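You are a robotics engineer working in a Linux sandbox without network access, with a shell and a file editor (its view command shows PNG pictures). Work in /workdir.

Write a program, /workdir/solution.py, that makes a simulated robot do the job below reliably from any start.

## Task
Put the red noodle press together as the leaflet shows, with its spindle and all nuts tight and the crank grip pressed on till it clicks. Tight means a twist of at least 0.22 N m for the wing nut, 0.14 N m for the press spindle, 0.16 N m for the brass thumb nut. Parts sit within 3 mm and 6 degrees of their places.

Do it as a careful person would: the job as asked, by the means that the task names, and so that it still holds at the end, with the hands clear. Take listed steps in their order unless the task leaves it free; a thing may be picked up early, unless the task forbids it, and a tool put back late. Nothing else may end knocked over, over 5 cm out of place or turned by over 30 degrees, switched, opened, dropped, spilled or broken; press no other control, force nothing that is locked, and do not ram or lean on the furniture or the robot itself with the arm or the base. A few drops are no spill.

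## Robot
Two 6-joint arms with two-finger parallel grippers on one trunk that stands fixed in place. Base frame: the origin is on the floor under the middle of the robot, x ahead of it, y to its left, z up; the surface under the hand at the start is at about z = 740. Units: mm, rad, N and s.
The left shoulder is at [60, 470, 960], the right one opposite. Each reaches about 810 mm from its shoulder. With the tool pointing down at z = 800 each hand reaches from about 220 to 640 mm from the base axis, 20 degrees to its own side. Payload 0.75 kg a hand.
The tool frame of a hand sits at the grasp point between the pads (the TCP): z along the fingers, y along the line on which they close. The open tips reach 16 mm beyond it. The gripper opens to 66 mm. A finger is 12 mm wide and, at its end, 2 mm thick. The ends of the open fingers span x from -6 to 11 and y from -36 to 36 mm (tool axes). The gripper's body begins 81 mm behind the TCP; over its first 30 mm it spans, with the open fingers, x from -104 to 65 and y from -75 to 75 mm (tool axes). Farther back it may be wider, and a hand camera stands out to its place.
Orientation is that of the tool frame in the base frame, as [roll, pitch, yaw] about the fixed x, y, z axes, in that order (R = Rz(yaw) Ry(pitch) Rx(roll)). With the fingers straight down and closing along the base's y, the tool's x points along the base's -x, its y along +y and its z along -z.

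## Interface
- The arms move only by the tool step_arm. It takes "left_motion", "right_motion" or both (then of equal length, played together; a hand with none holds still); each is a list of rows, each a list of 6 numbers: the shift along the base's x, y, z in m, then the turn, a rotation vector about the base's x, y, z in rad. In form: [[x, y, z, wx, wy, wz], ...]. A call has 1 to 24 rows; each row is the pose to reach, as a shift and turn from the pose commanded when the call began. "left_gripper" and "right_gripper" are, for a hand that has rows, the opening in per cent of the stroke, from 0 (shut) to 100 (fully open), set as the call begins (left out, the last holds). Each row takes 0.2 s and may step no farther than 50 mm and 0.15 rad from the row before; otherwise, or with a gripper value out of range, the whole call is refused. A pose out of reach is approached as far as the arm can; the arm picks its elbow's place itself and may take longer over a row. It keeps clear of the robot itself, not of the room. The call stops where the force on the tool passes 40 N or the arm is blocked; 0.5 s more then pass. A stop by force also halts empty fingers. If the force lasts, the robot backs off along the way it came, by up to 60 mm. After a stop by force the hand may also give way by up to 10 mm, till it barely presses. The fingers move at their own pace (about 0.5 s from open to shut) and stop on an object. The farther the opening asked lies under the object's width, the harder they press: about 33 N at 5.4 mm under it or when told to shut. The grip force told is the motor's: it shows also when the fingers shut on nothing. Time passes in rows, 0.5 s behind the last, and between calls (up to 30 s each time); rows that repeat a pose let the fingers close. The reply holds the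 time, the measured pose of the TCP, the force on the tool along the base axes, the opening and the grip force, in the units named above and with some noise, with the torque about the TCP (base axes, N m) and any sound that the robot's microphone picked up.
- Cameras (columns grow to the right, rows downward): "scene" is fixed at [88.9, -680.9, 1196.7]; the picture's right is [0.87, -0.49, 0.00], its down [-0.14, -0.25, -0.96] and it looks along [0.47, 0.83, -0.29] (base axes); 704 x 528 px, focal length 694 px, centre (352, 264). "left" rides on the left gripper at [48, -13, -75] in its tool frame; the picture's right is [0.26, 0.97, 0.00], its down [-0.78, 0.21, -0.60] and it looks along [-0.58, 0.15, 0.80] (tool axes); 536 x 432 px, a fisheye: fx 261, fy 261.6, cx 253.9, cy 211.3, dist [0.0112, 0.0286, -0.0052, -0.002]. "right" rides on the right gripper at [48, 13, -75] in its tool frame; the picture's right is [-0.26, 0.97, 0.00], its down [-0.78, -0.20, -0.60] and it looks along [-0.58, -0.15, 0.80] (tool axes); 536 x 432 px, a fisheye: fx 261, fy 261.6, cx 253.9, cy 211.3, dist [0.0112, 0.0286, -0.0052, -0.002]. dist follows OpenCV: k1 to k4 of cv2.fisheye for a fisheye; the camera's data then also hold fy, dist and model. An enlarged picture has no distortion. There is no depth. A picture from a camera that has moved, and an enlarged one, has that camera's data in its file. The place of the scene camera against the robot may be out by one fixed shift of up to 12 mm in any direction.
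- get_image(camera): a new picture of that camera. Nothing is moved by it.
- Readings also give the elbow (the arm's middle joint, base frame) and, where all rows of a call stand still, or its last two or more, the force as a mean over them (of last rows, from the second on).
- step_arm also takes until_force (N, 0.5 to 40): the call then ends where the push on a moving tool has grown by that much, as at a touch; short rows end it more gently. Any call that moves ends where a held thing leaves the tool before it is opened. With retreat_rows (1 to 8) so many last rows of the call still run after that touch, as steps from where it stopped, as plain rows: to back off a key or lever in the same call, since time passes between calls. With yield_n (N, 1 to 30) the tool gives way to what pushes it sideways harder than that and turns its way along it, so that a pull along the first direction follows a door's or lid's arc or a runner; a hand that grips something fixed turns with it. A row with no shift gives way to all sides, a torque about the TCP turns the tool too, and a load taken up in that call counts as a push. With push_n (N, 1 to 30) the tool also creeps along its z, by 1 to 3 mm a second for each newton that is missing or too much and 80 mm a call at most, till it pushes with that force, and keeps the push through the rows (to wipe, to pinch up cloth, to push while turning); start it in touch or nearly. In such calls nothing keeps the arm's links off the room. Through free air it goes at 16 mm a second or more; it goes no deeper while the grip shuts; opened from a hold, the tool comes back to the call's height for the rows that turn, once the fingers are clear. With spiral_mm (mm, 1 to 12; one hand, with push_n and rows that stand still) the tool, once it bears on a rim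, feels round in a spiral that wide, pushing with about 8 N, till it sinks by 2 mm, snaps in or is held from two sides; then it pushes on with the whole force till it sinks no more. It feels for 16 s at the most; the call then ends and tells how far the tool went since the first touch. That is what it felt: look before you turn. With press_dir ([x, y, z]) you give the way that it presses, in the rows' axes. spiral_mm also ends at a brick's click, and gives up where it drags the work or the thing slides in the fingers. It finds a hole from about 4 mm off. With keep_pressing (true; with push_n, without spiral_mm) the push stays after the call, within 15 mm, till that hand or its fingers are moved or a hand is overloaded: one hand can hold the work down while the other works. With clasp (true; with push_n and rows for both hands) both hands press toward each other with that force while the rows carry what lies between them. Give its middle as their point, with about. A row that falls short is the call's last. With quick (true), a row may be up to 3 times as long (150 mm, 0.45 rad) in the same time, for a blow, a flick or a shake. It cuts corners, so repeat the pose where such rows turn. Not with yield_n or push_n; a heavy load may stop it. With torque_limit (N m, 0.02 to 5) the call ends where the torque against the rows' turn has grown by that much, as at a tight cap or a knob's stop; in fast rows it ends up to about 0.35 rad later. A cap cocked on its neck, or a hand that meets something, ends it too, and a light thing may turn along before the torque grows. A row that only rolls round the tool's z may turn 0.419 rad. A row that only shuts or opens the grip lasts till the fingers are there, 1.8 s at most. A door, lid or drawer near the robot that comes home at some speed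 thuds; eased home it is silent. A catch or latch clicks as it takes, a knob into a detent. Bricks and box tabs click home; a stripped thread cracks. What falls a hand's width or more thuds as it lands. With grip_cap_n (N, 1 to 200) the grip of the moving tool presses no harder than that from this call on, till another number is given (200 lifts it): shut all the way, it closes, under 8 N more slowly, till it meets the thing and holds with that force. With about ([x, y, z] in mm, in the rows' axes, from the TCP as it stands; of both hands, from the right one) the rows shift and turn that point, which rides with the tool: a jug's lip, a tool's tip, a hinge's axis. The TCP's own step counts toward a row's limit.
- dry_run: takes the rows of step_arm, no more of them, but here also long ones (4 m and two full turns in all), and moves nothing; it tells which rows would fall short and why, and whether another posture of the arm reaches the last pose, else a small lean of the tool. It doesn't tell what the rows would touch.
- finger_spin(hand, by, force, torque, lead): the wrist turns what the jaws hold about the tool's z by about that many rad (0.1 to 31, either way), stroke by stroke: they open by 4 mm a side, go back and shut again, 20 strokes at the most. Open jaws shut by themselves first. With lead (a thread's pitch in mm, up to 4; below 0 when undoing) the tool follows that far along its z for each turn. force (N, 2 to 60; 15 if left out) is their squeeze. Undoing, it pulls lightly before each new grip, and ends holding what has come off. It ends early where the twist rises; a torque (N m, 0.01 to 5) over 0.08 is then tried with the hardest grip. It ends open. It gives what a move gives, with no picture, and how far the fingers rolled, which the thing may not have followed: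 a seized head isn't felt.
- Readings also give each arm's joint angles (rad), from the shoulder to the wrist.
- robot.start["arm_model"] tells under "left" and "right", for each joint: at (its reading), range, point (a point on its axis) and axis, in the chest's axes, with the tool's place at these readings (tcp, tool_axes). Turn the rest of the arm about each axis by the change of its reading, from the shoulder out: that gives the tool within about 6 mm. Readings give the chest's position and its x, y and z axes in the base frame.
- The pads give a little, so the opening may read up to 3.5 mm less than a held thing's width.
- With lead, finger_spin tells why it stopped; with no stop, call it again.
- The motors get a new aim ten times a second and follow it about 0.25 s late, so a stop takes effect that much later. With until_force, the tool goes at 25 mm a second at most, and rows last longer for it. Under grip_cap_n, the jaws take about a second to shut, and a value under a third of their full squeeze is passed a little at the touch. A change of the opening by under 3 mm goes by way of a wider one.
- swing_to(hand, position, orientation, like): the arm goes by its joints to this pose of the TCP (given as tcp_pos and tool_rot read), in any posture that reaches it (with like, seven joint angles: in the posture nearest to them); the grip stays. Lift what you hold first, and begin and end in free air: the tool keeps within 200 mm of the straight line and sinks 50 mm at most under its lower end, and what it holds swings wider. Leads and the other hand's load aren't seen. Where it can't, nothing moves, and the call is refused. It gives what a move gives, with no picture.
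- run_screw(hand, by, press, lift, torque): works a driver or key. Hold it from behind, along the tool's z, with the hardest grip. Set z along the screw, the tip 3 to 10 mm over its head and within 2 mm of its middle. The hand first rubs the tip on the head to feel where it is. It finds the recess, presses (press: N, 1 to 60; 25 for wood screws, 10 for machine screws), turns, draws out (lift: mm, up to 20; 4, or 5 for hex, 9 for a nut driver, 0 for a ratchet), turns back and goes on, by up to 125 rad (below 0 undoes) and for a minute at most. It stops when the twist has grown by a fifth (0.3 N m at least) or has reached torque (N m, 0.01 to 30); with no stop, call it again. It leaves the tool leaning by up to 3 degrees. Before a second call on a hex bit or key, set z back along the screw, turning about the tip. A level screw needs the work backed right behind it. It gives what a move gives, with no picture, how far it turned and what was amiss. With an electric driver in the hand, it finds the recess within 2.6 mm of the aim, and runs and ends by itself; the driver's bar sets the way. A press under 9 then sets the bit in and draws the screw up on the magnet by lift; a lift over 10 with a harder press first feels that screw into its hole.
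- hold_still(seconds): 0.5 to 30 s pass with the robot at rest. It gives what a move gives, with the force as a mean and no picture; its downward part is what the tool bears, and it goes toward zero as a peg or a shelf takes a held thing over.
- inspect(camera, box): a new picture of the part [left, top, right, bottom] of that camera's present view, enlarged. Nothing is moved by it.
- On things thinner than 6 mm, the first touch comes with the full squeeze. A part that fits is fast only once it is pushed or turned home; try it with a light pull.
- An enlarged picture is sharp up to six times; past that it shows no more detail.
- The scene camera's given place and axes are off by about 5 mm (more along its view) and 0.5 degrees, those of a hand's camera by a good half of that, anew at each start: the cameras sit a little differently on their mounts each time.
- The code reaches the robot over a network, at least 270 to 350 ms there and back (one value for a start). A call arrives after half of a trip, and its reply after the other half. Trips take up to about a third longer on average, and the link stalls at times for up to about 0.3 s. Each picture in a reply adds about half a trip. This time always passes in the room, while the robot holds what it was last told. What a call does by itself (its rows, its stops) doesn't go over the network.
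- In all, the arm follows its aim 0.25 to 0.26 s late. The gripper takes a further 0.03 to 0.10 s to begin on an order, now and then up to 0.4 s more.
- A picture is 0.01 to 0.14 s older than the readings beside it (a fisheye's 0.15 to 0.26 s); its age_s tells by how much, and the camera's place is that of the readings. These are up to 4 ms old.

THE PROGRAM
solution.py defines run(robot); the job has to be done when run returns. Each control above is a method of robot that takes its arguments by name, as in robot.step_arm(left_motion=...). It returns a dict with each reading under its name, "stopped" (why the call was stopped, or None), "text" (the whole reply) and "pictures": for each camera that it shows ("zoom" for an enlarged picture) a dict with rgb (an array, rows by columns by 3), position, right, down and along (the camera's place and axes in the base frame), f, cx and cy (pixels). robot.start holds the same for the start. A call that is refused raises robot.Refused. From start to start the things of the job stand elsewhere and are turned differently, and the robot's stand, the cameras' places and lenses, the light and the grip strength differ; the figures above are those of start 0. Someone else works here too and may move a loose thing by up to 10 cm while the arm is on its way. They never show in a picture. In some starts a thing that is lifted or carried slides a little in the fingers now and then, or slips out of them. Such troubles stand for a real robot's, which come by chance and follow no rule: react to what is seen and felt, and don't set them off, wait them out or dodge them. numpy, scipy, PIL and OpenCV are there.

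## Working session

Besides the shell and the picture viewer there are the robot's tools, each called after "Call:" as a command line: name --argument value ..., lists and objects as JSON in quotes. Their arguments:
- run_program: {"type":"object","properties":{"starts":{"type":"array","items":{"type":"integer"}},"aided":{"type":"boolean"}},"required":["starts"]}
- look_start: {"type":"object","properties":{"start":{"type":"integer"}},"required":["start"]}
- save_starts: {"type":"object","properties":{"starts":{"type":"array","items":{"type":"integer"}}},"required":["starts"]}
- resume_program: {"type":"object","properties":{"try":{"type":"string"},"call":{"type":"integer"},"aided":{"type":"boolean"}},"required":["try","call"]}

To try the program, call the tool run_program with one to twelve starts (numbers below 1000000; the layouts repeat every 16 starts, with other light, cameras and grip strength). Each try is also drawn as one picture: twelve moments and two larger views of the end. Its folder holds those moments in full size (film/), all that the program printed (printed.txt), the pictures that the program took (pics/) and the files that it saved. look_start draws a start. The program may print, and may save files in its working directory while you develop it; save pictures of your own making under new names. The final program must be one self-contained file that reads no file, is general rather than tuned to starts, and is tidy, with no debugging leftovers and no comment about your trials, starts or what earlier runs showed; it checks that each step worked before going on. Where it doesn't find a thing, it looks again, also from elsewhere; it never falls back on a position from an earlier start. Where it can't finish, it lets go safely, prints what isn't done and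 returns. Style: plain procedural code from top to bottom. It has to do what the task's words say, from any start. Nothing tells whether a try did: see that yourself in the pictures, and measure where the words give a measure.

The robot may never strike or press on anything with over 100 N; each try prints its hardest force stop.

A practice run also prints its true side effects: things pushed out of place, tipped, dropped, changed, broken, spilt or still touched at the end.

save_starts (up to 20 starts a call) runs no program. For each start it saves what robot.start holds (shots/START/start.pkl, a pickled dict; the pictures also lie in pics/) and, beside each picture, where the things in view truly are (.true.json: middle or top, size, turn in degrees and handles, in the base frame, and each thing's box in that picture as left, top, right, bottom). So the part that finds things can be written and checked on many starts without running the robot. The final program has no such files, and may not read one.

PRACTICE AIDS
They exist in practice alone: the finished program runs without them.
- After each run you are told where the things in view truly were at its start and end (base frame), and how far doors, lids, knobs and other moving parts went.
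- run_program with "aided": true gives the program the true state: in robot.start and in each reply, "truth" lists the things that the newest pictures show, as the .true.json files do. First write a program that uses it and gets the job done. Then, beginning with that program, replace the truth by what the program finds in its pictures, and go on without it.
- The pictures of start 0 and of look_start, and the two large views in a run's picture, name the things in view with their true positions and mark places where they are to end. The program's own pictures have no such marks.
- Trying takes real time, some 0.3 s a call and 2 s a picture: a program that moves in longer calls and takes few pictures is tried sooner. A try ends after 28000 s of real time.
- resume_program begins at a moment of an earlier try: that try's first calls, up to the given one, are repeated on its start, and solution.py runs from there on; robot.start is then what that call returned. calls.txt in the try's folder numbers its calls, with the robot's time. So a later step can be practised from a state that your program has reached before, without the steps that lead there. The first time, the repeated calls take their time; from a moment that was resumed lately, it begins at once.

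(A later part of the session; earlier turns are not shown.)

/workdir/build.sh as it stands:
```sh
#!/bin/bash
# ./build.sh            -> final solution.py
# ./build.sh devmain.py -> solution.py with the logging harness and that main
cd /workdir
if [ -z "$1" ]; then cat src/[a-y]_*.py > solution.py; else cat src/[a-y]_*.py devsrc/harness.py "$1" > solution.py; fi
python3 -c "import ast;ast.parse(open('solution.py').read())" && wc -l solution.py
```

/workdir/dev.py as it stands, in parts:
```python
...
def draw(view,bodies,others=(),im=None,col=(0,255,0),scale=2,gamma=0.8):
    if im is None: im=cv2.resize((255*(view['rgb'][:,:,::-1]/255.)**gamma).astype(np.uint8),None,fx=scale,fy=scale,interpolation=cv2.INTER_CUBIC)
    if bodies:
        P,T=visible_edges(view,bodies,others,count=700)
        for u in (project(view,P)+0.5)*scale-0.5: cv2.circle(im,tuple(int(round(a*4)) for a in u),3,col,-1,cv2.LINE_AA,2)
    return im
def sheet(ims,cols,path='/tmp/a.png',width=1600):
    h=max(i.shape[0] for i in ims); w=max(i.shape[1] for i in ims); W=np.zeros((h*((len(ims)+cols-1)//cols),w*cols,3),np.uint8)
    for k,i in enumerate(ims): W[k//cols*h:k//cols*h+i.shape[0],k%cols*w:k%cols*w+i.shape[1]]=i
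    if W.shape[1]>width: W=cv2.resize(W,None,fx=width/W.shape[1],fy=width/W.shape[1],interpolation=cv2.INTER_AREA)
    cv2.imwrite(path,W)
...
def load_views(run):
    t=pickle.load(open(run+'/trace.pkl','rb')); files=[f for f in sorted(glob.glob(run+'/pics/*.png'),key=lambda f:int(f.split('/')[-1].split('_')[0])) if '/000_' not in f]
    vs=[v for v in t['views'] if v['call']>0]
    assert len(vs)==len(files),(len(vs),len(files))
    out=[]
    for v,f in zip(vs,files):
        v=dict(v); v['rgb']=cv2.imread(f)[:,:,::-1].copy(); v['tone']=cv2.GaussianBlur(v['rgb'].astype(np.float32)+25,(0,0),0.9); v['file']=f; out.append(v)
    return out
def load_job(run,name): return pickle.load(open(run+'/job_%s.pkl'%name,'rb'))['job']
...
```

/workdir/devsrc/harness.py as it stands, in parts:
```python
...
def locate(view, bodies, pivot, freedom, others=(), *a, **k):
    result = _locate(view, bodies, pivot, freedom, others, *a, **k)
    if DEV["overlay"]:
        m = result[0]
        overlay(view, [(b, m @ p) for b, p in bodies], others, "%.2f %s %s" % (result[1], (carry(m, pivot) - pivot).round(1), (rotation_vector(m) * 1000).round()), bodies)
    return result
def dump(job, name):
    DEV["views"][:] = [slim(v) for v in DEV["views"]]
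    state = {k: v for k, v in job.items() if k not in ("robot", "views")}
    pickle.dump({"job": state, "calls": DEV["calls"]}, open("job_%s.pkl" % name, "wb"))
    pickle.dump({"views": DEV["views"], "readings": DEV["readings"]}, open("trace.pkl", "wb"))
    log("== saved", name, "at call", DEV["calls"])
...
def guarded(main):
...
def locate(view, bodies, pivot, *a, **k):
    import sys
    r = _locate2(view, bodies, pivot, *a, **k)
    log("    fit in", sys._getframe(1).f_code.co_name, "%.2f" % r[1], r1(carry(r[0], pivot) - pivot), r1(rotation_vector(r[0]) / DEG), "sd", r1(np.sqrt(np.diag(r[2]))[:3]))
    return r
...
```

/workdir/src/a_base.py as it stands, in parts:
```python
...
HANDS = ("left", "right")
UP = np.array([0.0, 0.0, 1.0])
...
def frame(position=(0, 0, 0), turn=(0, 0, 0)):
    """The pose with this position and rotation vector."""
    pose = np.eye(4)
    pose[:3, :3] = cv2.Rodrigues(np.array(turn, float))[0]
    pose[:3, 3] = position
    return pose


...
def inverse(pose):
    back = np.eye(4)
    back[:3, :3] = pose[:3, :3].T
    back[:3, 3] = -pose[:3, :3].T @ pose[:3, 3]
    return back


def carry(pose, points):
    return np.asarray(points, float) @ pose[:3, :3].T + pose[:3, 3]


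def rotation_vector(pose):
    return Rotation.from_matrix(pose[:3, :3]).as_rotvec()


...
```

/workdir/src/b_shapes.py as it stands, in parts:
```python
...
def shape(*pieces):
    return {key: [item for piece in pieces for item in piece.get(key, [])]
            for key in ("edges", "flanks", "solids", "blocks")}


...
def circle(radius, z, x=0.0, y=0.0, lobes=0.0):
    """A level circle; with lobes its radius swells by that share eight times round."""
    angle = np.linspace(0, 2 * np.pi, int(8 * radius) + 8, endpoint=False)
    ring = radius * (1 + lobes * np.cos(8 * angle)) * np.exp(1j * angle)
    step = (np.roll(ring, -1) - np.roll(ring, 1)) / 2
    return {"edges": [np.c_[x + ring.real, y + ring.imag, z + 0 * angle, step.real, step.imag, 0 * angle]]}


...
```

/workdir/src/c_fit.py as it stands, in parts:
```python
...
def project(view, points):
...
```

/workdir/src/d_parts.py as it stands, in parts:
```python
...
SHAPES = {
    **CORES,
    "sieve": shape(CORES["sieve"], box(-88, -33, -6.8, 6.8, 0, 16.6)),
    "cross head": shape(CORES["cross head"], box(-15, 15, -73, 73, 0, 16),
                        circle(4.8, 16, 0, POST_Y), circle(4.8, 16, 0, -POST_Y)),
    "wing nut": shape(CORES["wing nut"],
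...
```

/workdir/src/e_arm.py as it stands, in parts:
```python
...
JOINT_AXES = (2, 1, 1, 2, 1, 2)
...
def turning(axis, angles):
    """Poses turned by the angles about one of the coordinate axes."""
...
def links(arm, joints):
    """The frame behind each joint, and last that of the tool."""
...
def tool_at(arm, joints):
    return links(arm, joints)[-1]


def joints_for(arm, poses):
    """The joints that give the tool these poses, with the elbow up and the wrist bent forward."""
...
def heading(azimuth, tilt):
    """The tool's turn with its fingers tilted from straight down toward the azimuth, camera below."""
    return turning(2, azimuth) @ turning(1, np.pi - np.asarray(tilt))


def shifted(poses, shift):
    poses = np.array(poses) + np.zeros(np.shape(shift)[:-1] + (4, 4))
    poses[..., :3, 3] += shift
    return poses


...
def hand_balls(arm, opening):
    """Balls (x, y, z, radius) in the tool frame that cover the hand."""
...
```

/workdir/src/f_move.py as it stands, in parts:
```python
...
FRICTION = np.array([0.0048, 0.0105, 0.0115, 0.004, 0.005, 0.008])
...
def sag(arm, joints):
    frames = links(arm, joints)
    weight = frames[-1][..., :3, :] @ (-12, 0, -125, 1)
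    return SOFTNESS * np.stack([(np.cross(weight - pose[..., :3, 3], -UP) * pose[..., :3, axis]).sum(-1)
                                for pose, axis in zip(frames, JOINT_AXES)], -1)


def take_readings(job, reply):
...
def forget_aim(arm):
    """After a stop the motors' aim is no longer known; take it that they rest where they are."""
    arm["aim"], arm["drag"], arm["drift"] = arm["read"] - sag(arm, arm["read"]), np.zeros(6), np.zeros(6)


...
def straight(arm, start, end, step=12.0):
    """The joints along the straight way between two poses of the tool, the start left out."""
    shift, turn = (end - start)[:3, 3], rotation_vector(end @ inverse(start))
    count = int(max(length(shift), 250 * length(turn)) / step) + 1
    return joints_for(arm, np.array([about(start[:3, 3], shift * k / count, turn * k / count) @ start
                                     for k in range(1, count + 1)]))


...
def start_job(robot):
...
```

```bash
cd /workdir; cat > /tmp/an2.py <<'E'
exec(open('/workdir/dev.py').read())
t=pickle.load(open('runs/009_start12/trace.pkl','rb'))
for n,name,k,r in t['readings']:
    if n in (41,54): print(n,r['text'][:900]); print(list(r))
for run in ['runs/009_start12','runs/009_start1']:
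  job=load_job(run,'survey'); t=pickle.load(open(run+'/trace.pkl','rb'))
  st=pickle.load(open('/workdir/shots/%d/start.pkl'%(int(run.split('start')[1])%16),'rb'))
  take_readings(job,st)
  cmd={}
  for h,arm in job['arms'].items(): forget_aim(arm); cmd[h]=tool_at(arm,arm['aim'])
  for n,name,k,r in t['readings']:
    take_readings(job,r)
    for h,arm in job['arms'].items():
        if h+'_motion' in k:
            row=np.array(k[h+'_motion'][-1])
            c=frame(cmd[h][:3,3]+1000*row[:3],row[3:]); c[:3,:3]=c[:3,:3]@cmd[h][:3,:3]; cmd[h]=c
            m=tool_at(arm,arm['read']-sag(arm,arm['read']))
            if len(k[h+'_motion'])>4: print(n,h[0],len(k[h+'_motion']),'row',np.round(row[:3]*1000).astype(int),np.round(row[3:],2),'err',np.round((m-c)[:3,3],1),np.round(1000*rotation_vector(m@inverse(c))).astype(int))
E
OMP_NUM_THREADS=1 python3 /tmp/an2.py
```

```text
41 clock: 104.0
left_tcp_pos: [293.4, 221.7, 820.9]
left_tool_rot: [-3.1, -0.056, -3.122]
left_force: [-4.9, 3.2, 0.5]
left_moment: [-0.05, -0.04, 0.06]
left_gripper_width: 13.3
left_grip_force: 20.0
left_joint angles: [0.775, 0.255, 0.0, 2.115, 0.099, 0.782, 0.724]
left_elbow: [154.9, 376.9, 1235.0]
right_tcp_pos: [273.7, -475.7, 1087.4]
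right_tool_rot: [-3.124, 0.285, 3.112]
right_force: [1.5, 0.7, 0.1]
right_moment: [-0.03, -0.02, -0.04]
right_gripper_width: 66.0
right_grip_force: 0.1
right_joint angles: [-0.003, -0.667, 0.0, 2.08, -0.024, 1.443, 0.028]
right_elbow: [-79.2, -470.0, 1233.1]
left joints allow a turn about the tool's z of: [3.665, -2.269]
chest position: [-0.1, 0.1, 960.0]
chest axes: [[1.0, 0.0, 0.0], [0.0, 1.0, 0.0], [0.0, 0.0, 1.0]]
['stopped', 'text', 'clock', 'left_tcp_pos', 'left_tool_rot', 'left_force', 'left_moment', 'left_gripper_width', 'left_grip_force', 'left_joint angles', 'left_elbow', 'right_tcp_pos', 'right_tool_rot', 'right_force', 'right_moment', 'right_gripper_width', 'right_grip_force', 'right_joint angles', 'right_elbow', "left joints allow a turn about the tool's z of", 'chest position', 'chest axes']
54 clock: 125.3
left_tcp_pos: [362.6, 282.9, 833.0]
left_tool_rot: [-3.094, -0.029, 2.632]
left_force: [1.9, 0.1, 3.5]
left_moment: [0.04, 0.0, 0.02]
left_gripper_width: 58.1
left_grip_force: 0.0
left_joint angles: [0.527, 0.274, 0.0, 2.028, 0.063, 0.871, -0.024]
left_elbow: [180.0, 399.9, 1232.9]
right_tcp_pos: [273.0, -475.6, 1087.3]
right_tool_rot: [-3.124, 0.285, 3.112]
right_force: [0.6, 0.7, -0.1]
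right_moment: [0.0, -0.04, -0.05]
right_gripper_width: 66.0
right_grip_force: 0.0
right_joint angles: [-0.003, -0.667, 0.0, 2.082, -0.024, 1.443, 0.026]
right_elbow: [-79.1, -469.3, 1232.1]
left joints allow a turn about the tool's z of: [2.967, -2.967]
chest position: [-0.1, 0.1, 960.0]
chest axes: [[1.0, 0.0, 0.0], [0.0, 1.0, 0.0], [0.0, 0.0, 1.0]]
['stopped', 'text', 'clock', 'left_tcp_pos', 'left_tool_rot', 'left_force', 'left_moment', 'left_gripper_width', 'left_grip_force', 'left_joint angles', 'left_elbow', 'right_tcp_pos', 'right_tool_rot', 'right_force', 'right_moment', 'right_gripper_width', 'right_grip_force', 'right_joint angles', 'right_elbow', "left joints allow a turn about the tool's z of", 'chest position', 'chest axes']
1 r 16 row [  -6 -436   27] [-0.01 -0.32 -0.  ] err [2.  3.3 2. ] [ 1 -1  0]
2 l 7 row [-56 -48 -22] [-0.14 -0.48 -0.55] err [2.7 1.2 2.8] [ 0 -2 11]
4 l 6 row [ -25  -97 -111] [ 0.1  -0.23  0.4 ] err [-0.9  2.2  3.8] [-10   6   3]
6 l 14 row [130 139  39] [-0.27  0.22 -0.74] err [-4.2  1.3 -1. ] [9 8 5]
8 l 8 row [30 16 31] [0.38 0.4  0.59] err [-3.1  0.8 -0.6] [-5 -3  3]
10 l 6 row [-205   35   -6] [-0.01  0.01 -0.04] err [ 4.4 -0.   1.7] [-1 -6  8]
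15 l 6 row [ 12 130  45] [-0.07 -0.21  0.62] err [ 1.3 -0.9  1.4] [ 1  2 -5]
16 r 18 row [ 75 494 -15] [ 0.16 -0.26  1.05] err [ 0.3 -2.6 -1.1] [-2  4 -7]
20 r 7 row [ 120 -107   44] [0.12 0.34 0.45] err [ 2.7 -1.  -9.1] [-11   0  -7]
22 r 6 row [-19 -80  -8] [-0.43  0.04 -0.4 ] err [ 3.6  0.8 -4.4] [1 4 5]
29 r 20 row [ -13 -516   61] [-0.   -0.01 -1.18] err [ 2.7 -0.4  2.3] [-5 -9  3]
30 l 15 row [ -29 -244 -276] [-0.21  0.34  1.72] err [ 1.7 -4.1  3.5] [-12  -8  -1]
32 l 6 row [  3   1 -49] [ 0.   -0.    0.01] err [-0.2 -2.6  1.1] [-6 -5 -4]
40 l 5 row [  9 -10  44] [-0.03 -0.02 -0.  ] err [ 0.3 -1.1 -4.4] [ -3   0 -14]
41 l 24 row [40 15 22] [-0.04 -0.07 -1.71] err [ 1.4 -6.1  0.9] [-7 21 -8]
44 l 5 row [43 -7 -8] [-0.02 -0.02  0.  ] err [-2.1 -9.4  4.7] [-19  19 -24]
49 l 12 row [75 -6  1] [-0.02 -0.01 -0.  ] err [ 1.8 -7.   1.8] [-11  22 -10]
52 l 8 row [ 4 -4 63] [-0.01 -0.   -0.  ] err [-0.4 -3.8 -7.9] [ -2  40 -14]
54 l 7 row [-41  61  -3] [ 0.01  0.01 -0.54] err [ 8.4 -9.8  8. ] [ -8  12 -13]
56 l 7 row [ -1   0 -48] [0.   0.   0.03] err [ 9.3 -9.1  7.2] [ -6  12 -14]
61 l 5 row [ 8 -8 46] [-0.03 -0.02  0.  ] err [ 0.8 -0.5 -7.1] [ 16  42 -11]
1 r 10 row [ -26 -292   -9] [-0.   -0.32 -0.  ] err [0.7 1.  3.2] [-2 -5 -2]
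2 l 8 row [102  72  32] [-0.2  -0.47 -0.8 ] err [ 0.6 -2.4 -1.3] [3 5 6]
4 l 6 row [ -37 -105 -112] [ 0.08 -0.33  0.32] err [-0.1 -0.1  7.3] [-11   1   3]
6 l 11 row [145 100  23] [-0.11  0.43 -0.71] err [-1.7  1.6  0.6] [ 9 -2  7]
8 l 7 row [-15  56  40] [0.39 0.07 0.58] err [  0.8   1.3 -10.3] [ 8 22 -4]
10 l 5 row [-161   35   -1] [ 0.08  0.09 -0.21] err [ 3.2  0.2 -0.1] [ 1 -2 10]
15 l 13 row [-71 372  41] [-0.1  -0.22  0.93] err [ 1.7 -1.2  3.1] [ 0 -4 -1]
16 r 10 row [ 95 290   4] [ 0.07 -0.17  0.78] err [-1.8 -1.6 -1.3] [-6  2 -3]
18 r 6 row [ -49  103 -111] [-0.02 -0.27 -0.35] err [-0.   1.6  5.9] [14  2  3]
20 r 11 row [ 157 -113   30] [0.13 0.32 0.7 ] err [-2.7 -1.4 -0.2] [-12  -4  -9]
22 r 8 row [  6 -66  35] [-0.44  0.23 -0.6 ] err [-1.  -2.4  0.7] [ 3 -1  3]
24 r 6 row [-194  -48   -3] [0.01 0.   0.18] err [3.7 0.3 0.6] [ -4   2 -11]
26 r 5 row [ 39 159   3] [-0.    0.    0.23] err [-1.  -3.2  0. ] [-2  1  1]
29 r 7 row [  -6   48 -230] [ 0.08 -0.05  0.62] err [4.5 1.5 5.7] [  9 -12 -10]
31 r 6 row [  8  14 -42] [ 0.02 -0.02  0.02] err [-0.1 -3.3  1. ] [ -3   0 -13]
38 r 5 row [ 7  4 42] [ 0.01 -0.01 -0.02] err [ -3.7  -5.1 -10.7] [-24  12   6]
39 r 21 row [ -3  71 -24] [ 0.04  0.08 -1.5 ] err [ 1.1 -2.7  1.5] [3 3 5]
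41 r 5 row [ 38  -2 -10] [-0.    0.01  0.02] err [-2.8  0.1  1.7] [-2 -3 -3]
46 r 12 row [ 68  -9 -11] [-0.03  0.01  0.  ] err [-1.8  1.5  2. ] [1 0 0]
49 r 8 row [-11   4  73] [ 0.01 -0.01  0.01] err [ -0.8  -6.1 -16.1] [-28  22  -9]
51 r 6 row [-49  79 -10] [ 0.09 -0.52  0.31] err [ -0.5   0.  -10.4] [-13  11  -2]
53 r 6 row [ 30   9 -43] [-0.01 -0.01  0.  ] err [-3.1  0.7  2.5] [-1  3  0]
```

```bash
cd /workdir; cat > /tmp/an3.py <<'E'
exec(open('/workdir/dev.py').read())
def series(run):
  f=glob.glob(run+'/job_*.pkl')[0]; job=pickle.load(open(f,'rb'))['job']; t=pickle.load(open(run+'/trace.pkl','rb'))
  st=json.load(open(run+'/pics/000_left.json'))
  cmd={}; out=[]
  first=t['readings'][0][3]
  import pickle as pk
  st=pk.load(open('/workdir/shots/%d/start.pkl'%(int(run.split('start')[1])%16),'rb'))
  take_readings(job,st)
  for h,arm in job['arms'].items(): forget_aim(arm); cmd[h]=tool_at(arm,arm['aim'])
  for n,name,k,r in t['readings']:
    prev={h:job['arms'][h]['read'].copy() for h in HANDS}
    take_readings(job,r)
    for h,arm in job['arms'].items():
        if h+'_motion' in k:
            row=np.array(k[h+'_motion'][-1]); old=joints_for(arm,cmd[h])
            c=frame(cmd[h][:3,3]+1000*row[:3],row[3:]); c[:3,:3]=c[:3,:3]@cmd[h][:3,:3]; cmd[h]=c
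            a=joints_for(arm,c); fr=links(arm,arm['read']); p=fr[-1][:3,3]
            tau=np.array([f[:3,ax]@(np.cross((p-f[:3,3])/1000,arm['force'])+arm['moment']) for f,ax in zip(fr,JOINT_AXES)])
            out.append((n,h,len(k[h+'_motion']),a-old,arm['read']-prev[h],arm['read']-a,sag(arm,arm['read']),tau))
  return out
if __name__=='__main__':
  for run,lo in (('runs/009_start12',29),('runs/009_start1',29)):
    for n,h,rows,da,dq,e,s,tau in series(run):
        if n>=lo: print(n,h[0],rows,'dq',np.round(1000*dq).astype(int),'e',np.round(1000*(e-s)).astype(int),'tau',np.round(100*tau).astype(int))
E
OMP_NUM_THREADS=1 python3 /tmp/an3.py
```

```text
29 r 20 dq [-1152 -1199  1119   -20    50    27] e [ 3  4 -8 -5 -5 -1] tau [  14  -36 -144   20  -63   11]
30 l 15 dq [ -934   872   132    11  -697 -2619] e [-3 -6 -8 -1  0 -2] tau [ 11 -58 -53   6  -5   3]
32 l 6 dq [   4  147   22   -7 -162   10] e [-6 -2 -2  1 -3 -2] tau [ -23 -110  -74  -14   -5   -3]
33 l 1 dq [  5  -6 -16  -2  13  -1] e [ -1  17  10 -11  -5  16] tau [-17 136 109  11  18   9]
34 l 1 dq [ -2  -3  12   3 -13  -8] e [  8  16  -5 -11  -6  11] tau [  27   28 -180   10 -106    4]
35 l 2 dq [ -1  35  -7   4 -34   6] e [ 7 -7 10 -8 -2  1] tau [ 20  51 218   0 111  -9]
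36 l 1 dq [-1  1  0  2  1 -3] e [  6  -8 -14   1 -14  15] tau [  17 -106 -115   12  -33    7]
37 l 1 dq [ 1  2  2 -2  0  1] e [  4  -7 -14   3 -16   9] tau [ 42 -58 -49  19  -9   6]
38 l 1 dq [-2  1 -1  4  4 -5] e [  2  -1 -15   8 -14   3] tau [  7 -55 -85   6 -38   4]
39 l 1 dq [ 1 -1  3 -9 -2 14] e [  3  -2 -12  -1 -16  17] tau [ -4 -46 -88   3 -39   5]
40 l 5 dq [  -1 -107  -17    4  112   -6] e [  0  14   0  -5 -16  18] tau [ 11 147  87   4  -1  -3]
41 l 24 dq [ 128  -20  -96  -31  134 1849] e [  1  17 -30 -26  25  26] tau [-41  56 221 -16 109  -6]
42 l 2 dq [   5  100   33  -14 -129   26] e [  6   8 -39 -40  24  52] tau [ -27 -136 -145  -21  -41   -9]
44 l 5 dq [  54   78 -105    3   13   57] e [ -8  -1 -22 -42  27  48] tau [-127 -188  164  -44  155   -7]
45 l 2 dq [  4  -5  13  17  -9 -30] e [ -7  20 -44 -36  31  45] tau [ -81 -154 -213  -28  -78    6]
46 l 1 dq [  9  -3  10  10 -10  -4] e [  1  19 -46 -38  31  54] tau [ -59 -158 -278  -18 -118    7]
47 l 1 dq [ -2  -2   6   7 -10 -14] e [ 11  18 -46 -36  26  50] tau [ -41 -166 -210  -10  -85    7]
48 l 1 dq [ 0  0  8  7  5 -3] e [ 14   7 -41 -31  21  49] tau [  44 -256 -249    7  -79   -5]
49 l 12 dq [ 101  132 -244  -10  123  105] e [ -1  14 -36 -30  35  29] tau [-41  65 245 -20 130 -11]
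50 l 3 dq [ 5  2 -3  9 -9  3] e [ -1  25 -49 -29  35  27] tau [   6   -2 -158  -17  -91  -10]
51 l 1 dq [ 2 -1  3 -4 -1  7] e [  1  25 -46 -33  34  34] tau [ -11  -31 -183  -13  -99   -4]
52 l 8 dq [   2 -113  -35    3  164   -4] e [  4  38 -32 -30  28  35] tau [-51 167  98 -20  -1  -1]
54 l 7 dq [  71 -171  229    7  -53  607] e [ -5  16 -61 -14  52  15] tau [  41 -143 -138   14  -29   -2]
56 l 7 dq [   2  117   29   -8 -145  -12] e [ -3  12 -60 -14  56  20] tau [  16 -111  -85    5  -13   -2]
57 l 1 dq [  1  -9  14  11 -16  15] e [ -2  36 -58 -13  52  14] tau [   1   57 -171  -18 -115  -12]
58 l 1 dq [  1  -7  15 -12 -15  -7] e [ -1  35 -55 -13  49  26] tau [ -16   18 -203   -1 -120    8]
59 l 2 dq [  0  31   5   5 -39   5] e [  3  12 -52 -16  45  25] tau [ -4 -90 -78   1 -13   5]
60 l 1 dq [ 0 -1  0  3  0 -3] e [  3  12 -52 -12  45  22] tau [  22 -194  -48    8   23    5]
61 l 5 dq [ -2 -84 -19  -4 110  -9] e [  4  41 -36  -9  41  20] tau [ 29 220 149  19   6   3]
29 r 7 dq [  35  322  325  139 -722 -669] e [-4 -8 -8 -7  0 11] tau [ -47 -102  -87   -8  -24    4]
31 r 6 dq [   6  122  -23   23 -101  -42] e [-2 -8 11 -6 -2 15] tau [-42  -9 192 -11 122   8]
32 r 2 dq [  1  32  -7   3 -26  -6] e [-2 -7 10 -8 -4 14] tau [  1 -22 167  -3 109   4]
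33 r 1 dq [ 1  0  0 -1  9 -1] e [  6  16  -1 -11 -10  16] tau [ 15  97 -71   8 -65   4]
34 r 1 dq [ -2  -2   4  11   1 -13] e [ 8 17 -7 -2 -7  6] tau [  15    8 -229   14 -134    2]
35 r 1 dq [-3 -1 -6 -9  1 12] e [ 5 17  8  1  1 -4] tau [  9 161  91  -8  13  -7]
36 r 1 dq [  1  -1  10  11  -5 -19] e [-5 17 -7  2 -1 -5] tau [ -70    7 -190   -2 -114    4]
37 r 1 dq [  3  -1   0 -10   1   7] e [-2 16 -7 -8  0  2] tau [ -71 -138 -233   -8 -108   -2]
38 r 5 dq [ -1 -78 -15 -28  93  44] e [ 1 16 10 -6 -1 -1] tau [ 27 190 101 -12   8 -12]
39 r 21 dq [ 173  219 -368 -327  200 1889] e [ -6 -10  13   6  -7 -13] tau [-35  92 278   9 169  -5]
41 r 5 dq [ -59   78 -115   21   34  -88] e [ 6 -7  8 -5  1 11] tau [ 30  86 289  31 188   7]
42 r 1 dq [ -2   1   1   9  -8 -14] e [  4  -4 -16   3   8   1] tau [  29 -132 -116    4  -39    5]
43 r 1 dq [  0   0   5 -10  -3  13] e [ -2   7 -13   5   4  -7] tau [  28 -105 -184   -3 -105   -5]
44 r 1 dq [ 2  0  0  2  6 -7] e [-4 16  7 -3 -1  5] tau [-34 186 120   6  31  10]
45 r 1 dq [ 0 -1 -6  5 -5  1] e [ 0 16  7  1  5 -9] tau [  6 150 152  -6  67 -14]
46 r 12 dq [-104  144 -289   21  135 -131] e [ 4 -4  0  0  3  3] tau [  2 151 324  18 229   7]
47 r 3 dq [ -3   9 -12   1   3  -3] e [ 6 -7  7  0  7  6] tau [ 20  84 268  24 215   7]
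48 r 1 dq [-1  6 -9  0  4 -1] e [ 5 -2 -3  0 11  5] tau [-40  77 286   6 238   6]
49 r 8 dq [   9 -102    4    5  112   -7] e [-5 25  3  0  7  3] tau [-21 182 117   1  22   6]
51 r 6 dq [ 247  -57  287 -645 -501  378] e [  0  23 -13  11   5  -8] tau [ 101   76 -196  -18 -168   -3]
53 r 6 dq [ -36  122 -125   -7  -27  -28] e [ 5 -7  4  5  5 -2] tau [-59 -13 177  26 140   7]
54 r 1 dq [ 0  1 16 -4 -5 14] e [ 4 -2 -6  2 -1 -8] tau [  47  -99 -157  -21  -79    1]
55 r 1 dq [  0  -1 -11   9   4 -11] e [ 3 14 12  2 -7  0] tau [ 12 232 189  41  49   4]
56 r 2 dq [-10  32 -40   1  -5 -14] e [ 2 -9  6  9  2 -7] tau [-56  50 226  39 155  10]
57 r 1 dq [ 4  1 14 -9  2 27] e [-5 -9 -6  4 -4 -4] tau [ -39 -135 -109  -28  -27   -3]
58 r 1 dq [  0   3 -17   6   7 -17] e [ 0 -7  4  0  3  4] tau [-117   -8  188   18  151    3]
59 r 1 dq [ 0  2  9 -2 -5  1] e [  6  12 -15   7   8 -12] tau [  85  -35 -183  -19 -127   -2]
60 r 1 dq [-3 -1  5  2 -5  1] e [  4  17 -11   9   4 -12] tau [  94   50 -172  -24 -148   -9]
61 r 1 dq [ 0 -1  2 -2  1  6] e [ 4 17 -9  7  5 -6] tau [ 23   8 -43   0 -40   5]
```

```bash
cd /workdir; cat > /tmp/an4.py <<'E'
exec(open('/workdir/dev.py').read())
run='runs/009_start12'
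job=load_job(run,'survey'); t=pickle.load(open(run+'/trace.pkl','rb'))
for n,name,k,r in t['readings']:
    arm=job['arms']['left']
    if n==41:
        c=tool_at(arm,arm['read']-sag(arm,arm['read']))
        for row in np.array(k['left_motion'])[::2]:
            p=frame(c[:3,3]+1000*row[:3],row[3:]); p[:3,:3]=p[:3,:3]@c[:3,:3]; print(p[:3,3].round(),joints_for(arm,p),row[3:].round(2))
    take_readings(job,r)
E
OMP_NUM_THREADS=1 python3 /tmp/an4.py; sed -n 38,44p runs/009_start12/calls.txt | cut -c1-250
cat > /tmp/an5.py <<'E'
exec(open('/tmp/an3.py').read().replace("__name__=='__main__'","False"))
for run in sorted(glob.glob('runs/00[78]_*')):
    s=series(run); print(run,[(n,h[0],rows,np.round(1000*(e-g)).astype(int).tolist()) for n,h,rows,da,dq,e,g,tau in s if (abs(e-g)>(0.012,0.03,0.024,0.02,0.02,0.025)).any()][:3])
E
OMP_NUM_THREADS=1 python3 /tmp/an5.py
```

```text
[259. 203. 821.] [-0.9   0.21  2.18 -0.07  0.71 -2.57] [-0.01 -0.01 -0.01]
[260. 206. 834.] [-0.89  0.18  2.17 -0.07  0.77 -2.47] [-0.01  0.   -0.1 ]
[264. 207. 833.] [-0.88  0.19  2.17 -0.07  0.76 -2.31] [-0.01 -0.01 -0.25]
[267. 209. 832.] [-0.87  0.19  2.16 -0.07  0.76 -2.14] [-0.02 -0.02 -0.41]
[271. 210. 831.] [-0.86  0.2   2.16 -0.07  0.76 -1.97] [-0.02 -0.02 -0.56]
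[274. 212. 829.] [-0.85  0.2   2.16 -0.07  0.76 -1.81] [-0.02 -0.03 -0.71]
[277. 213. 828.] [-0.84  0.21  2.15 -0.07  0.76 -1.64] [-0.02 -0.04 -0.87]
[281. 215. 827.] [-0.83  0.22  2.15 -0.07  0.76 -1.48] [-0.03 -0.04 -1.02]
[284. 217. 826.] [-0.82  0.22  2.15 -0.07  0.75 -1.31] [-0.03 -0.05 -1.17]
[287. 219. 824.] [-0.81  0.23  2.14 -0.07  0.75 -1.15] [-0.03 -0.06 -1.33]
[291. 220. 823.] [-0.79  0.23  2.14 -0.08  0.75 -0.98] [-0.04 -0.06 -1.48]
[294. 222. 822.] [-0.78  0.24  2.14 -0.08  0.75 -0.82] [-0.04 -0.07 -1.63]
38 94.9 s step_arm
39 96.2 s step_arm
40 98.0 s step_arm
41 104.0 s step_arm
42 105.2 s step_arm
43 105.5 s inspect
44 107.7 s step_arm
runs/007_start0 [(20, 'l', 6, [-6, -15, 26, 12, -16, -10])]
runs/007_start12 [(9, 'l', 7, [13, -4, 9, -2, -6, 15])]
runs/007_start4 []
runs/008_start17 [(1, 'r', 6, [-41, -37, 38, 13, -1, -41]), (2, 'l', 8, [13, -35, -108, -5, 153, 7]), (4, 'l', 6, [4, -111, -9, -64, 69, 104])]
runs/008_start18 [(1, 'r', 10, [338, -118, 71, -113, 26, 347]), (2, 'l', 8, [238, -14, 11, -127, -6, 267]), (4, 'l', 6, [168, -126, 151, 9, -137, 102])]
runs/008_start19 [(1, 'r', 6, [360, -71, 9, -118, 38, 377]), (2, 'l', 9, [-18, 28, -29, 12, 7, -25]), (4, 'l', 6, [-8, 13, -39, -8, 14, 6])]
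runs/008_start21 [(1, 'r', 10, [303, -141, 89, -98, 32, 313]), (2, 'l', 8, [338, -75, 76, -170, -21, 360]), (4, 'l', 6, [214, -219, 278, 16, -192, 112])]
runs/008_start22 [(1, 'r', 9, [-299, 132, -73, 89, -73, -292]), (2, 'l', 8, [17, -45, 93, -8, -44, 15]), (4, 'l', 6, [2, -44, 82, 16, -35, -34])]
runs/008_start23 [(1, 'r', 8, [-354, 91, 38, 110, -145, -343]), (8, 'l', 8, [3, -17, 25, 2, -11, 4]), (16, 'r', 10, [-168, -10, 100, 85, -88, -173])]
runs/008_start24 [(1, 'r', 12, [-60, -12, 1, 21, 8, -58]), (2, 'l', 7, [-283, -107, -78, 170, 154, -360]), (4, 'l', 6, [-259, -48, -154, -144, 295, 8])]
runs/008_start25 [(1, 'r', 13, [203, 54, -44, -63, -22, 209]), (2, 'l', 7, [569, -121, 71, -286, -16, 618]), (4, 'l', 7, [310, -305, 348, 41, -237, 175])]
```

```bash
cd /workdir; cat > devsrc/m3.py <<'E'
def main(robot):
    job = start_job(robot); rng = np.random.default_rng(1); rec = []
    arm = job["arms"]["left"]; other = job["arms"]["right"]
    def raw(tag, aims, **k):
        origin = tool_at(arm, arm["aim"])
        motion = [np.r_[(p - origin)[:3, 3] / 1000, rotation_vector(p @ inverse(origin))].tolist() for p in tool_at(arm, np.array(aims))]
        take_readings(job, robot.step_arm(left_motion=motion, **k)); arm["aim"] = np.array(aims[-1])
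        rec.append((tag, np.array(aims), arm["read"], arm["force"], arm["moment"]))
    def hold():
        take_readings(job, robot.hold_still(seconds=0.5)); rec.append(("hold", arm["aim"][None], arm["read"], arm["force"], arm["moment"]))
    def swing(P):
        take_readings(job, robot.swing_to(hand="left", position=P[:3, 3].tolist(), orientation=Rotation.from_matrix(P[:3, :3]).as_euler("xyz").tolist()))
        arm["aim"] = joints_for(arm, P); rec.append(("swing", arm["aim"][None], arm["read"], arm["force"], arm["moment"]))
    P = shifted(heading(-0.5, 0.6), (500, 230, 1060)); swing(P); hold(); hold()
    q0 = arm["aim"].copy()
    for s in (-1, -1, -1, 1, 1, 1):
        raw("z%d" % s, straight(arm, tool_at(arm, arm["aim"]), shifted(tool_at(arm, arm["aim"]), s * 15 * UP), 4.0)); hold()
    for rows in (1, 4):
        for k in range(16):
            goal = arm["read"] - sag(arm, arm["read"]) + (q0 - arm["aim"]) * 0.1 + rng.choice([-1, 1], 6) * (FRICTION + rng.uniform(0, 0.008, 6))
            raw("n%d" % rows, np.linspace(arm["aim"], goal, rows + 1)[1:])
            if k % 4 == 0: hold()
    for k in range(8):
        raw("off", [q0 + rng.choice([-1, 1], 6) * 0.03] * 1)
        raw("dither", [q0 + FRICTION * a * (-1) ** (i + k) for i, a in enumerate((2.4, 2.1, 1.8, 1.55, 1.3, 1.1, 0.9, 0.7, 0))])
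    P1 = shifted(heading(-0.5, 0.0), (380, 230, 1000)); swing(P1 @ turning(2, -1.7)); q1 = arm["aim"].copy()
    q2 = joints_for(arm, shifted(P1, (40, 15, 0)))
    for k in range(2):
        raw("roll", np.linspace(q1, q2, 23)[1:]); raw("roll", np.linspace(q2, q1, 23)[1:])
    swing(P1 @ turning(2, -1.7))
    pickle.dump(rec, open("rec.pkl", "wb"))
run = guarded(main)
E
./build.sh devsrc/m3.py
```

```text
1499 solution.py
```

Call:
run_program --starts '[12,1]'

```text
start 12: the program ran to its end; ended at 77 s after 57 calls; force stops 0; side effects: none; picture: runs/010_start12/film.png
truly, at the start (base frame, mm): blue catch sieve middle [248.0, 252.0, 749.0], turned 7.0 degrees; brass noodle die middle [358.0, 285.0, 754.0], turned -175.0 degrees; orange sealing ring middle [557.0, 167.0, 743.0], turned -164.0 degrees; steel dough barrel middle [569.0, 312.0, 777.0], turned -137.0 degrees; white piston middle [410.0, 381.0, 757.0], turned 95.0 degrees; red cross head middle [316.0, 442.0, 750.0], turned 0.0 degrees; black hand wheel middle [525.0, 53.0, 755.0], turned -96.0 degrees; wing nut middle [320.0, 68.0, 751.0], turned 18.0 degrees; wing nut middle [267.0, 121.0, 751.0], turned 136.0 degrees; press spindle middle [401.0, 32.0, 811.0], turned -90.0 degrees; brass thumb nut middle [360.0, 205.0, 750.0], turned 174.0 degrees; wooden crank grip middle [346.0, 372.0, 758.0], turned -100.0 degrees; green cracker tub middle [281.0, -77.0, 774.0], turned -101.0 degrees; blue cracker tub middle [376.0, -77.0, 774.0], turned -83.0 degrees; red cracker tub middle [281.0, -165.0, 774.0], turned -110.0 degrees; yellow cracker tub middle [376.0, -165.0, 774.0], turned -92.0 degrees
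truly, at the end (base frame, mm): blue catch sieve middle [248.0, 252.0, 749.0], turned 7.0 degrees; brass noodle die middle [358.0, 285.0, 754.0], turned -175.0 degrees; orange sealing ring middle [557.0, 167.0, 743.0], turned -164.0 degrees; steel dough barrel middle [569.0, 312.0, 777.0], turned -137.0 degrees; white piston middle [410.0, 381.0, 757.0], turned 95.0 degrees; red cross head middle [316.0, 442.0, 750.0], turned 0.0 degrees; black hand wheel middle [525.0, 53.0, 755.0], turned -96.0 degrees; wing nut middle [320.0, 68.0, 751.0], turned 18.0 degrees; wing nut middle [267.0, 121.0, 751.0], turned 136.0 degrees; press spindle middle [401.0, 32.0, 811.0], turned -90.0 degrees; brass thumb nut middle [360.0, 205.0, 750.0], turned 174.0 degrees; wooden crank grip middle [346.0, 372.0, 758.0], turned -100.0 degrees; green cracker tub middle [281.0, -77.0, 774.0], turned -101.0 degrees; blue cracker tub middle [376.0, -77.0, 774.0], turned -83.0 degrees; press leaflet middle [726.0, 266.0, 873.0], turned -92.0 degrees; red cracker tub middle [281.0, -165.0, 774.0], turned -110.0 degrees
^^^^^^^^^^^^^^^^^^^^^^^^^^^^^^^^^^^^^^^^^^^^^^^^^^^^^^^^^^^^^^^^^^^
  File "solution.py", line 1474, in raw
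    take_readings(job, robot.step_arm(left_motion=motion, **k)); arm["aim"] = np.array(aims[-1])
                       ~~~~~~~~~~~~~~^^^^^^^^^^^^^^^^^^^^^^^^^
  File "solution.py", line 1388, in call
    r = getattr(self.robot, name)(**k)
           ~~~~~~~~~~~~^^
Refused: row 2 steps farther than a row can; nothing moved

start 1: the program ran to its end; ended at 78 s after 57 calls; force stops 0; side effects: none; picture: runs/010_start1/film.png
truly, at the start (base frame, mm): blue catch sieve middle [335.0, -55.0, 749.0], turned -3.0 degrees; brass noodle die middle [425.0, 70.0, 754.0], turned 25.0 degrees; orange sealing ring middle [249.0, 127.0, 743.0], turned -136.0 degrees; steel dough barrel middle [550.0, 162.0, 777.0], turned 57.0 degrees; white piston middle [621.0, 53.0, 757.0], turned -17.0 degrees; red cross head middle [335.0, 204.0, 750.0], turned 1.0 degrees; black hand wheel middle [577.0, -208.0, 755.0], turned -122.0 degrees; wing nut middle [310.0, -156.0, 751.0], turned -51.0 degrees; wing nut middle [335.0, 51.0, 751.0], turned 131.0 degrees; press spindle middle [451.0, -218.0, 811.0], turned -90.0 degrees; brass thumb nut middle [409.0, -108.0, 750.0], turned 55.0 degrees; wooden crank grip middle [624.0, 136.0, 758.0], turned 84.0 degrees; green cracker tub middle [331.0, -327.0, 774.0], turned -101.0 degrees; blue cracker tub middle [426.0, -327.0, 774.0], turned -83.0 degrees; red cracker tub middle [331.0, -415.0, 774.0], turned -110.0 degrees; purple cracker tub middle [521.0, -327.0, 774.0], turned -65.0 degrees
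truly, at the end (base frame, mm): blue catch sieve middle [335.0, -55.0, 749.0], turned -3.0 degrees; brass noodle die middle [425.0, 70.0, 754.0], turned 25.0 degrees; orange sealing ring middle [249.0, 127.0, 743.0], turned -136.0 degrees; steel dough barrel middle [550.0, 162.0, 777.0], turned 57.0 degrees; white piston middle [621.0, 53.0, 757.0], turned -17.0 degrees; red cross head middle [335.0, 204.0, 750.0], turned 1.0 degrees; black hand wheel middle [577.0, -208.0, 755.0], turned -122.0 degrees; wing nut middle [310.0, -156.0, 751.0], turned -51.0 degrees; wing nut middle [335.0, 51.0, 751.0], turned 131.0 degrees; press spindle middle [451.0, -218.0, 811.0], turned -90.0 degrees; brass thumb nut middle [409.0, -108.0, 750.0], turned 55.0 degrees; wooden crank grip middle [624.0, 136.0, 758.0], turned 84.0 degrees; green cracker tub middle [331.0, -327.0, 774.0], turned -101.0 degrees; blue cracker tub middle [426.0, -327.0, 774.0], turned -83.0 degrees; red cracker tub middle [331.0, -415.0, 774.0], turned -110.0 degrees; purple cracker tub middle [521.0, -327.0, 774.0], turned -65.0 degrees
^^^^^^^^^^^^^^^^^^^^^^^^^^^^^^^^^^^^^^^^^^^^^^^^^^^^^^^^^^^^^^^^^^^
  File "solution.py", line 1474, in raw
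    take_readings(job, robot.step_arm(left_motion=motion, **k)); arm["aim"] = np.array(aims[-1])
                       ~~~~~~~~~~~~~~^^^^^^^^^^^^^^^^^^^^^^^^^
  File "solution.py", line 1388, in call
    r = getattr(self.robot, name)(**k)
           ~~~~~~~~~~~~^^
Refused: row 2 steps farther than a row can; nothing moved
```

```bash
cd /workdir; cat > /tmp/an6.py <<'E'
exec(open('/workdir/dev.py').read())
def series(run,h='left'):
  job=load_job('runs/009_start12','survey'); t=pickle.load(open(run+'/trace.pkl','rb')); arm=job['arms'][h]; out=[]; cmd=None
  for n,name,k,r in t['readings']:
    prev=arm['read'].copy(); take_readings(job,r); old=None if cmd is None else joints_for(arm,cmd)
    if name=='swing_to': cmd=frame(k['position'],Rotation.from_euler('xyz',k['orientation']).as_rotvec())
    elif h+'_motion' in k:
        row=np.array(k[h+'_motion'][-1]); c=frame(cmd[:3,3]+1000*row[:3],row[3:]); c[:3,:3]=c[:3,:3]@cmd[:3,:3]; cmd=c
    a=joints_for(arm,cmd)
    out.append((n,name[:4],len(k.get(h+'_motion',[])),a-(a if old is None else old),arm['read']-prev,arm['read']-a-sag(arm,arm['read'])))
  return out
if __name__=='__main__':
  for n,name,rows,da,dq,e in series(sys.argv[1]):
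    if int(sys.argv[2])<=n<=int(sys.argv[3]): print(n,name,rows,'dA',np.round(1000*da).astype(int),'dq',np.round(1000*dq,1),'e',np.round(1000*e).astype(int))
E
OMP_NUM_THREADS=1 python3 /tmp/an6.py runs/010_start12 1 56 | tr -s ' '
```

```text
1 swin 0 dA [0 0 0 0 0 0] dq [-520.9 769.3 -497.4 75.5 -543.1 -46.8] e [ 3 -11 9 1 2 -12]
2 hold 0 dA [0 0 0 0 0 0] dq [ 0. 4.8 -6.6 -2.6 -0.2 12.6] e [ 3 -6 3 -2 2 1]
3 hold 0 dA [0 0 0 0 0 0] dq [-0.1 -0.1 0.2 0.1 -1.1 -0.1] e [ 3 -6 3 -2 1 0]
4 step 4 dA [ 0 6 43 0 -49 0] dq [ -0.1 1.9 30.3 -0.7 -47.2 1.3] e [ 3 -10 -10 -2 2 2]
5 hold 0 dA [0 0 0 0 0 0] dq [ 0.1 0.7 -0.4 -0.1 1.6 0.1] e [ 3 -10 -10 -2 4 2]
6 step 4 dA [ 0 8 40 0 -48 0] dq [ -0.4 8.4 35.9 -0.6 -45.4 1.1] e [ 2 -9 -14 -3 7 3]
7 hold 0 dA [0 0 0 0 0 0] dq [ 0. 0.2 0.8 -0.8 0.1 1.4] e [ 2 -9 -13 -4 7 4]
8 step 4 dA [ 0 10 37 0 -48 0] dq [ 0. 9.7 39.3 0.5 -50.1 -1. ] e [ 2 -10 -11 -3 5 3]
9 hold 0 dA [0 0 0 0 0 0] dq [ 0.4 0.4 0.8 -1.1 -0.2 2. ] e [ 3 -9 -10 -4 5 5]
10 step 4 dA [ 0 -10 -37 0 48 0] dq [ -0.2 -0.5 -20.9 -0.3 42.3 0.8] e [ 3 1 6 -5 -1 6]
11 hold 0 dA [0 0 0 0 0 0] dq [-0.1 0.1 -1.6 0.1 1.4 -0.2] e [ 2 1 5 -5 1 6]
12 step 4 dA [ 0 -8 -40 0 48 0] dq [ -0.6 -0.4 -38.2 5. 49.5 -4. ] e [2 8 6 0 2 2]
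13 hold 0 dA [0 0 0 0 0 0] dq [-0.4 0.6 -3.5 0.3 2.9 -0.6] e [1 9 3 1 5 1]
14 step 4 dA [ 0 -6 -43 0 49 0] dq [ 0.1 -0.8 -38.2 -0.1 42. 0.1] e [ 2 14 8 1 -2 1]
15 hold 0 dA [0 0 0 0 0 0] dq [ 0.5 -1.1 -1.2 -0.3 0.3 0.6] e [ 2 13 6 0 -1 2]
16 step 1 dA [-10 26 21 11 -10 -10] dq [ -9.1 4.2 -1.5 12.5 1.4 -12.3] e [ 3 -9 -16 2 10 0]
17 hold 0 dA [0 0 0 0 0 0] dq [-0.9 0.5 1. 3.2 -1.5 -2.8] e [ 2 -8 -15 5 8 -3]
18 step 1 dA [ -4 -28 -4 12 15 9] dq [-0.4 -3.6 0. 1.2 10.4 9.3] e [ 6 16 -12 -5 3 -3]
19 step 1 dA [ 14 2 6 -19 -8 9] dq [ 1.6 -2.6 8.8 -15.2 -11.2 10.9] e [-7 12 -9 -1 0 -1]
20 step 1 dA [ 2 0 5 -12 -10 13] dq [ 2.9 -1.2 5.3 -6. -8.1 6.3] e [-6 10 -9 5 2 -8]
21 step 1 dA [-12 -5 7 14 10 -25] dq [ 0.1 -4.1 8.4 8.7 -1.4 -11.5] e [ 6 12 -7 -1 -10 5]
22 hold 0 dA [0 0 0 0 0 0] dq [-1. 0.3 -1.1 3.3 2.8 -3. ] e [ 5 12 -8 2 -7 2]
23 step 1 dA [11 29 5 12 0 17] dq [ 3.9 10.1 2.5 9.1 3. 13.2] e [ -3 -8 -11 -1 -4 -2]
24 step 1 dA [-15 -27 -30 -9 -9 10] dq [ -2.6 -6.5 -11.1 -6.9 -1.4 8.7] e [ 9 13 8 1 3 -3]
25 step 1 dA [ 4 29 -11 12 11 -17] dq [ -0.9 8.2 -11.9 9.1 3.6 -9.1] e [ 4 -8 7 -2 -4 5]
26 step 1 dA [ 0 6 26 -14 8 18] dq [ -0. 4.6 8.7 -11.6 9.8 8.7] e [ 4 -9 -10 1 -2 -4]
27 hold 0 dA [0 0 0 0 0 0] dq [ 0.1 0.5 -0. -2. 1.5 4. ] e [ 4 -8 -10 -1 -1 0]
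28 step 1 dA [ -6 -22 5 4 6 -13] dq [-4.4 -0.9 2.6 1.9 11.4 -8.3] e [ 6 13 -13 -3 4 5]
29 step 1 dA [ 3 25 -1 -9 13 -7] dq [ -0.5 1.8 8.5 2.2 3.8 -13. ] e [ 3 -10 -3 8 -5 -1]
30 step 1 dA [ -8 2 12 15 -17 -11] dq [-2. 5.1 0.5 -3.2 -5.6 -0.7] e [ 8 -7 -14 -10 7 9]
31 step 1 dA [ 16 2 -36 -21 -1 -1] dq [ 0.8 0.6 -12.5 -4.9 -7. -8.5] e [-7 -8 9 6 0 2]
32 hold 0 dA [0 0 0 0 0 0] dq [ 1.1 -0.3 -0.7 -4.6 -1.1 0.4] e [-5 -9 9 2 -1 2]
33 step 1 dA [-15 -30 -9 9 6 -8] dq [ -3.4 -7.6 -11.7 6.1 7.3 -6.7] e [ 6 13 6 -1 0 3]
34 step 1 dA [ 0 0 -10 -13 -13 -9] dq [ -0.5 -0.2 -17.9 -7.2 -3.1 -12. ] e [ 5 14 -2 5 10 1]
35 step 1 dA [17 27 11 14 3 12] dq [ 8.2 0.7 7.7 5.2 -9.2 9.7] e [ -4 -13 -6 -4 -2 -2]
36 step 4 dA [ 7 -2 -18 8 5 -11] dq [ 5.3 5.6 -10.6 10.1 13.2 -4.4] e [-6 -6 2 -1 6 5]
37 hold 0 dA [0 0 0 0 0 0] dq [-0.2 -0.3 0.1 1.5 -1.8 -2.8] e [-6 -6 2 0 4 2]
38 step 4 dA [ 0 4 17 -12 11 20] dq [ 3.2 2.6 7.1 -16.7 3.1 19.9] e [-3 -8 -8 -5 -4 2]
39 step 4 dA [-10 2 11 1 7 16] dq [-2.6 1.1 14.4 8.4 5.5 8.2] e [ 5 -9 -5 3 -5 -6]
40 step 4 dA [ 14 -27 6 11 5 -18] dq [ 5.3 -4.2 -1.4 4.8 8.6 -6.1] e [ -3 14 -12 -3 -1 5]
41 step 4 dA [ 8 24 0 -16 2 -9] dq [ 7.2 1.8 6.6 -17.4 4.5 -10.4] e [-4 -8 -6 -4 1 4]
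42 hold 0 dA [0 0 0 0 0 0] dq [ 0. -0.6 1.8 1.9 -2.2 -0.3] e [-4 -8 -4 -2 -1 4]
43 step 4 dA [-13 5 -17 6 3 17] dq [-1.9 4. -4.4 6. 4.5 7.9] e [ 8 -9 9 -2 0 -5]
44 step 4 dA [ 15 -30 -7 -13 -15 7] dq [ 5.2 -6.1 -11.9 -12.7 -10.9 9.8] e [-2 15 4 -2 4 -3]
45 step 4 dA [-10 -5 -11 10 11 -17] dq [ 1.2 -3.6 -14.3 3.1 14. 2.5] e [ 8 16 0 -8 7 16]
46 step 4 dA [ 17 3 22 -13 -5 26] dq [ 1.7 -0.9 11.7 -3.8 -17.7 5.7] e [ -7 12 -10 1 -5 -4]
47 hold 0 dA [0 0 0 0 0 0] dq [ 0.3 -0.6 1.1 -0.2 -0.5 0.4] e [-6 11 -8 1 -6 -4]
48 step 4 dA [ -4 22 4 -6 -17 -21] dq [ -0.3 4.6 2. -6.7 -4.8 -10.7] e [ -3 -6 -11 0 7 7]
49 step 4 dA [-17 8 -23 7 -2 16] dq [ -7.9 6.2 -2.3 5.5 -11.8 2.9] e [ 6 -9 10 -1 -3 -6]
50 step 4 dA [ 12 -1 -6 -9 6 -16] dq [ 1.9 1.5 -10.6 -7.4 6.1 -2.4] e [-5 -6 5 0 -3 7]
51 step 4 dA [-14 -20 19 8 -13 -4] dq [-1.2 0.1 1.6 2.7 -3.8 -5.2] e [ 8 15 -13 -5 6 6]
52 hold 0 dA [0 0 0 0 0 0] dq [ 0. -0.6 0.5 -0.7 0.1 1.3] e [ 9 14 -12 -6 6 8]
53 step 4 dA [ 20 23 -24 -16 17 -3] dq [ 3.3 1.1 -2.7 -2.5 10.3 -10.5] e [-8 -8 9 8 0 0]
54 step 4 dA [ 2 -26 0 -1 -12 -8] dq [ 6.2 -4.2 -4.1 -16.2 -9.2 0.5] e [-3 14 5 -8 3 9]
55 step 4 dA [-16 -3 20 -15 13 -5] dq [-6. -6.4 6.6 -7.4 6.9 -9.5] e [ 6 11 -8 0 -3 4]
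56 step 1 dA [-39 17 39 76 8 -8] dq [-34.5 -0.1 32.3 62.8 13.7 -0.1] e [ 11 -6 -15 -13 2 12]
```

```bash
cd /workdir
cat > /tmp/arm1.py <<'E'
exec(open('/workdir/dev.py').read())
run='runs/009_start0'; vs=load_views(run); job=load_job(run,'arm'); arm=job['arms']['right']
sv=[v for v in vs if 'hand' not in v]
print(len(sv),[v.get('q') is not None for v in sv])
st=job['things']['stand']
m,share,_=locate(sv[-1],[(SHAPES['stand'],st)],st[:3,3],np.diag([6,6,6,.008,.008,.008])); print(share,carry(m,st[:3,3])-st[:3,3])
ims=[]
for v in sv[:-1]:
    v['pose']=inverse(m)@v['pose']
    im=draw(v,None,scale=1,gamma=0.45)
    f=links(arm,v['q']); b=hand_balls(arm,v['opening']); c=carry(f[-1],b[:,:3]); r=b[:,3]
    share=np.array([[0.4],[0.55],[0.7],[0.85]]); c=np.r_[c,f[2][:3,3]*(1-share)+f[3][:3,3]*share]; r=np.r_[r,[40]*4]
    mask=np.zeros(im.shape[:2],np.uint8)
    for p,u,rr in zip(c,project(v,c),r):
        if rr>0: cv2.circle(mask,tuple(u.round().astype(int).tolist()),int(rr*v['f']/carry(inverse(v['pose']),p)[2]),255,-1)
        else: cv2.circle(im,tuple(u.round().astype(int).tolist()),1,(0,255,255),-1)
    cv2.drawContours(im,cv2.findContours(mask,cv2.RETR_LIST,cv2.CHAIN_APPROX_NONE)[0],-1,(0,255,0),1)
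    ims.append(im)
pickle.dump((m,),open('/tmp/scenefix.pkl','wb'))
sheet(ims,3,width=2100)
E
OMP_NUM_THREADS=1 python3 /tmp/arm1.py
```

```text
Traceback (most recent call last):
  File "/tmp/arm1.py", line 2, in <module>
    run='runs/009_start0'; vs=load_views(run); job=load_job(run,'arm'); arm=job['arms']['right']
                              ~~~~~~~~~~^^^^^
  File "<string>", line 20, in load_views
AssertionError: (12, 11)
```

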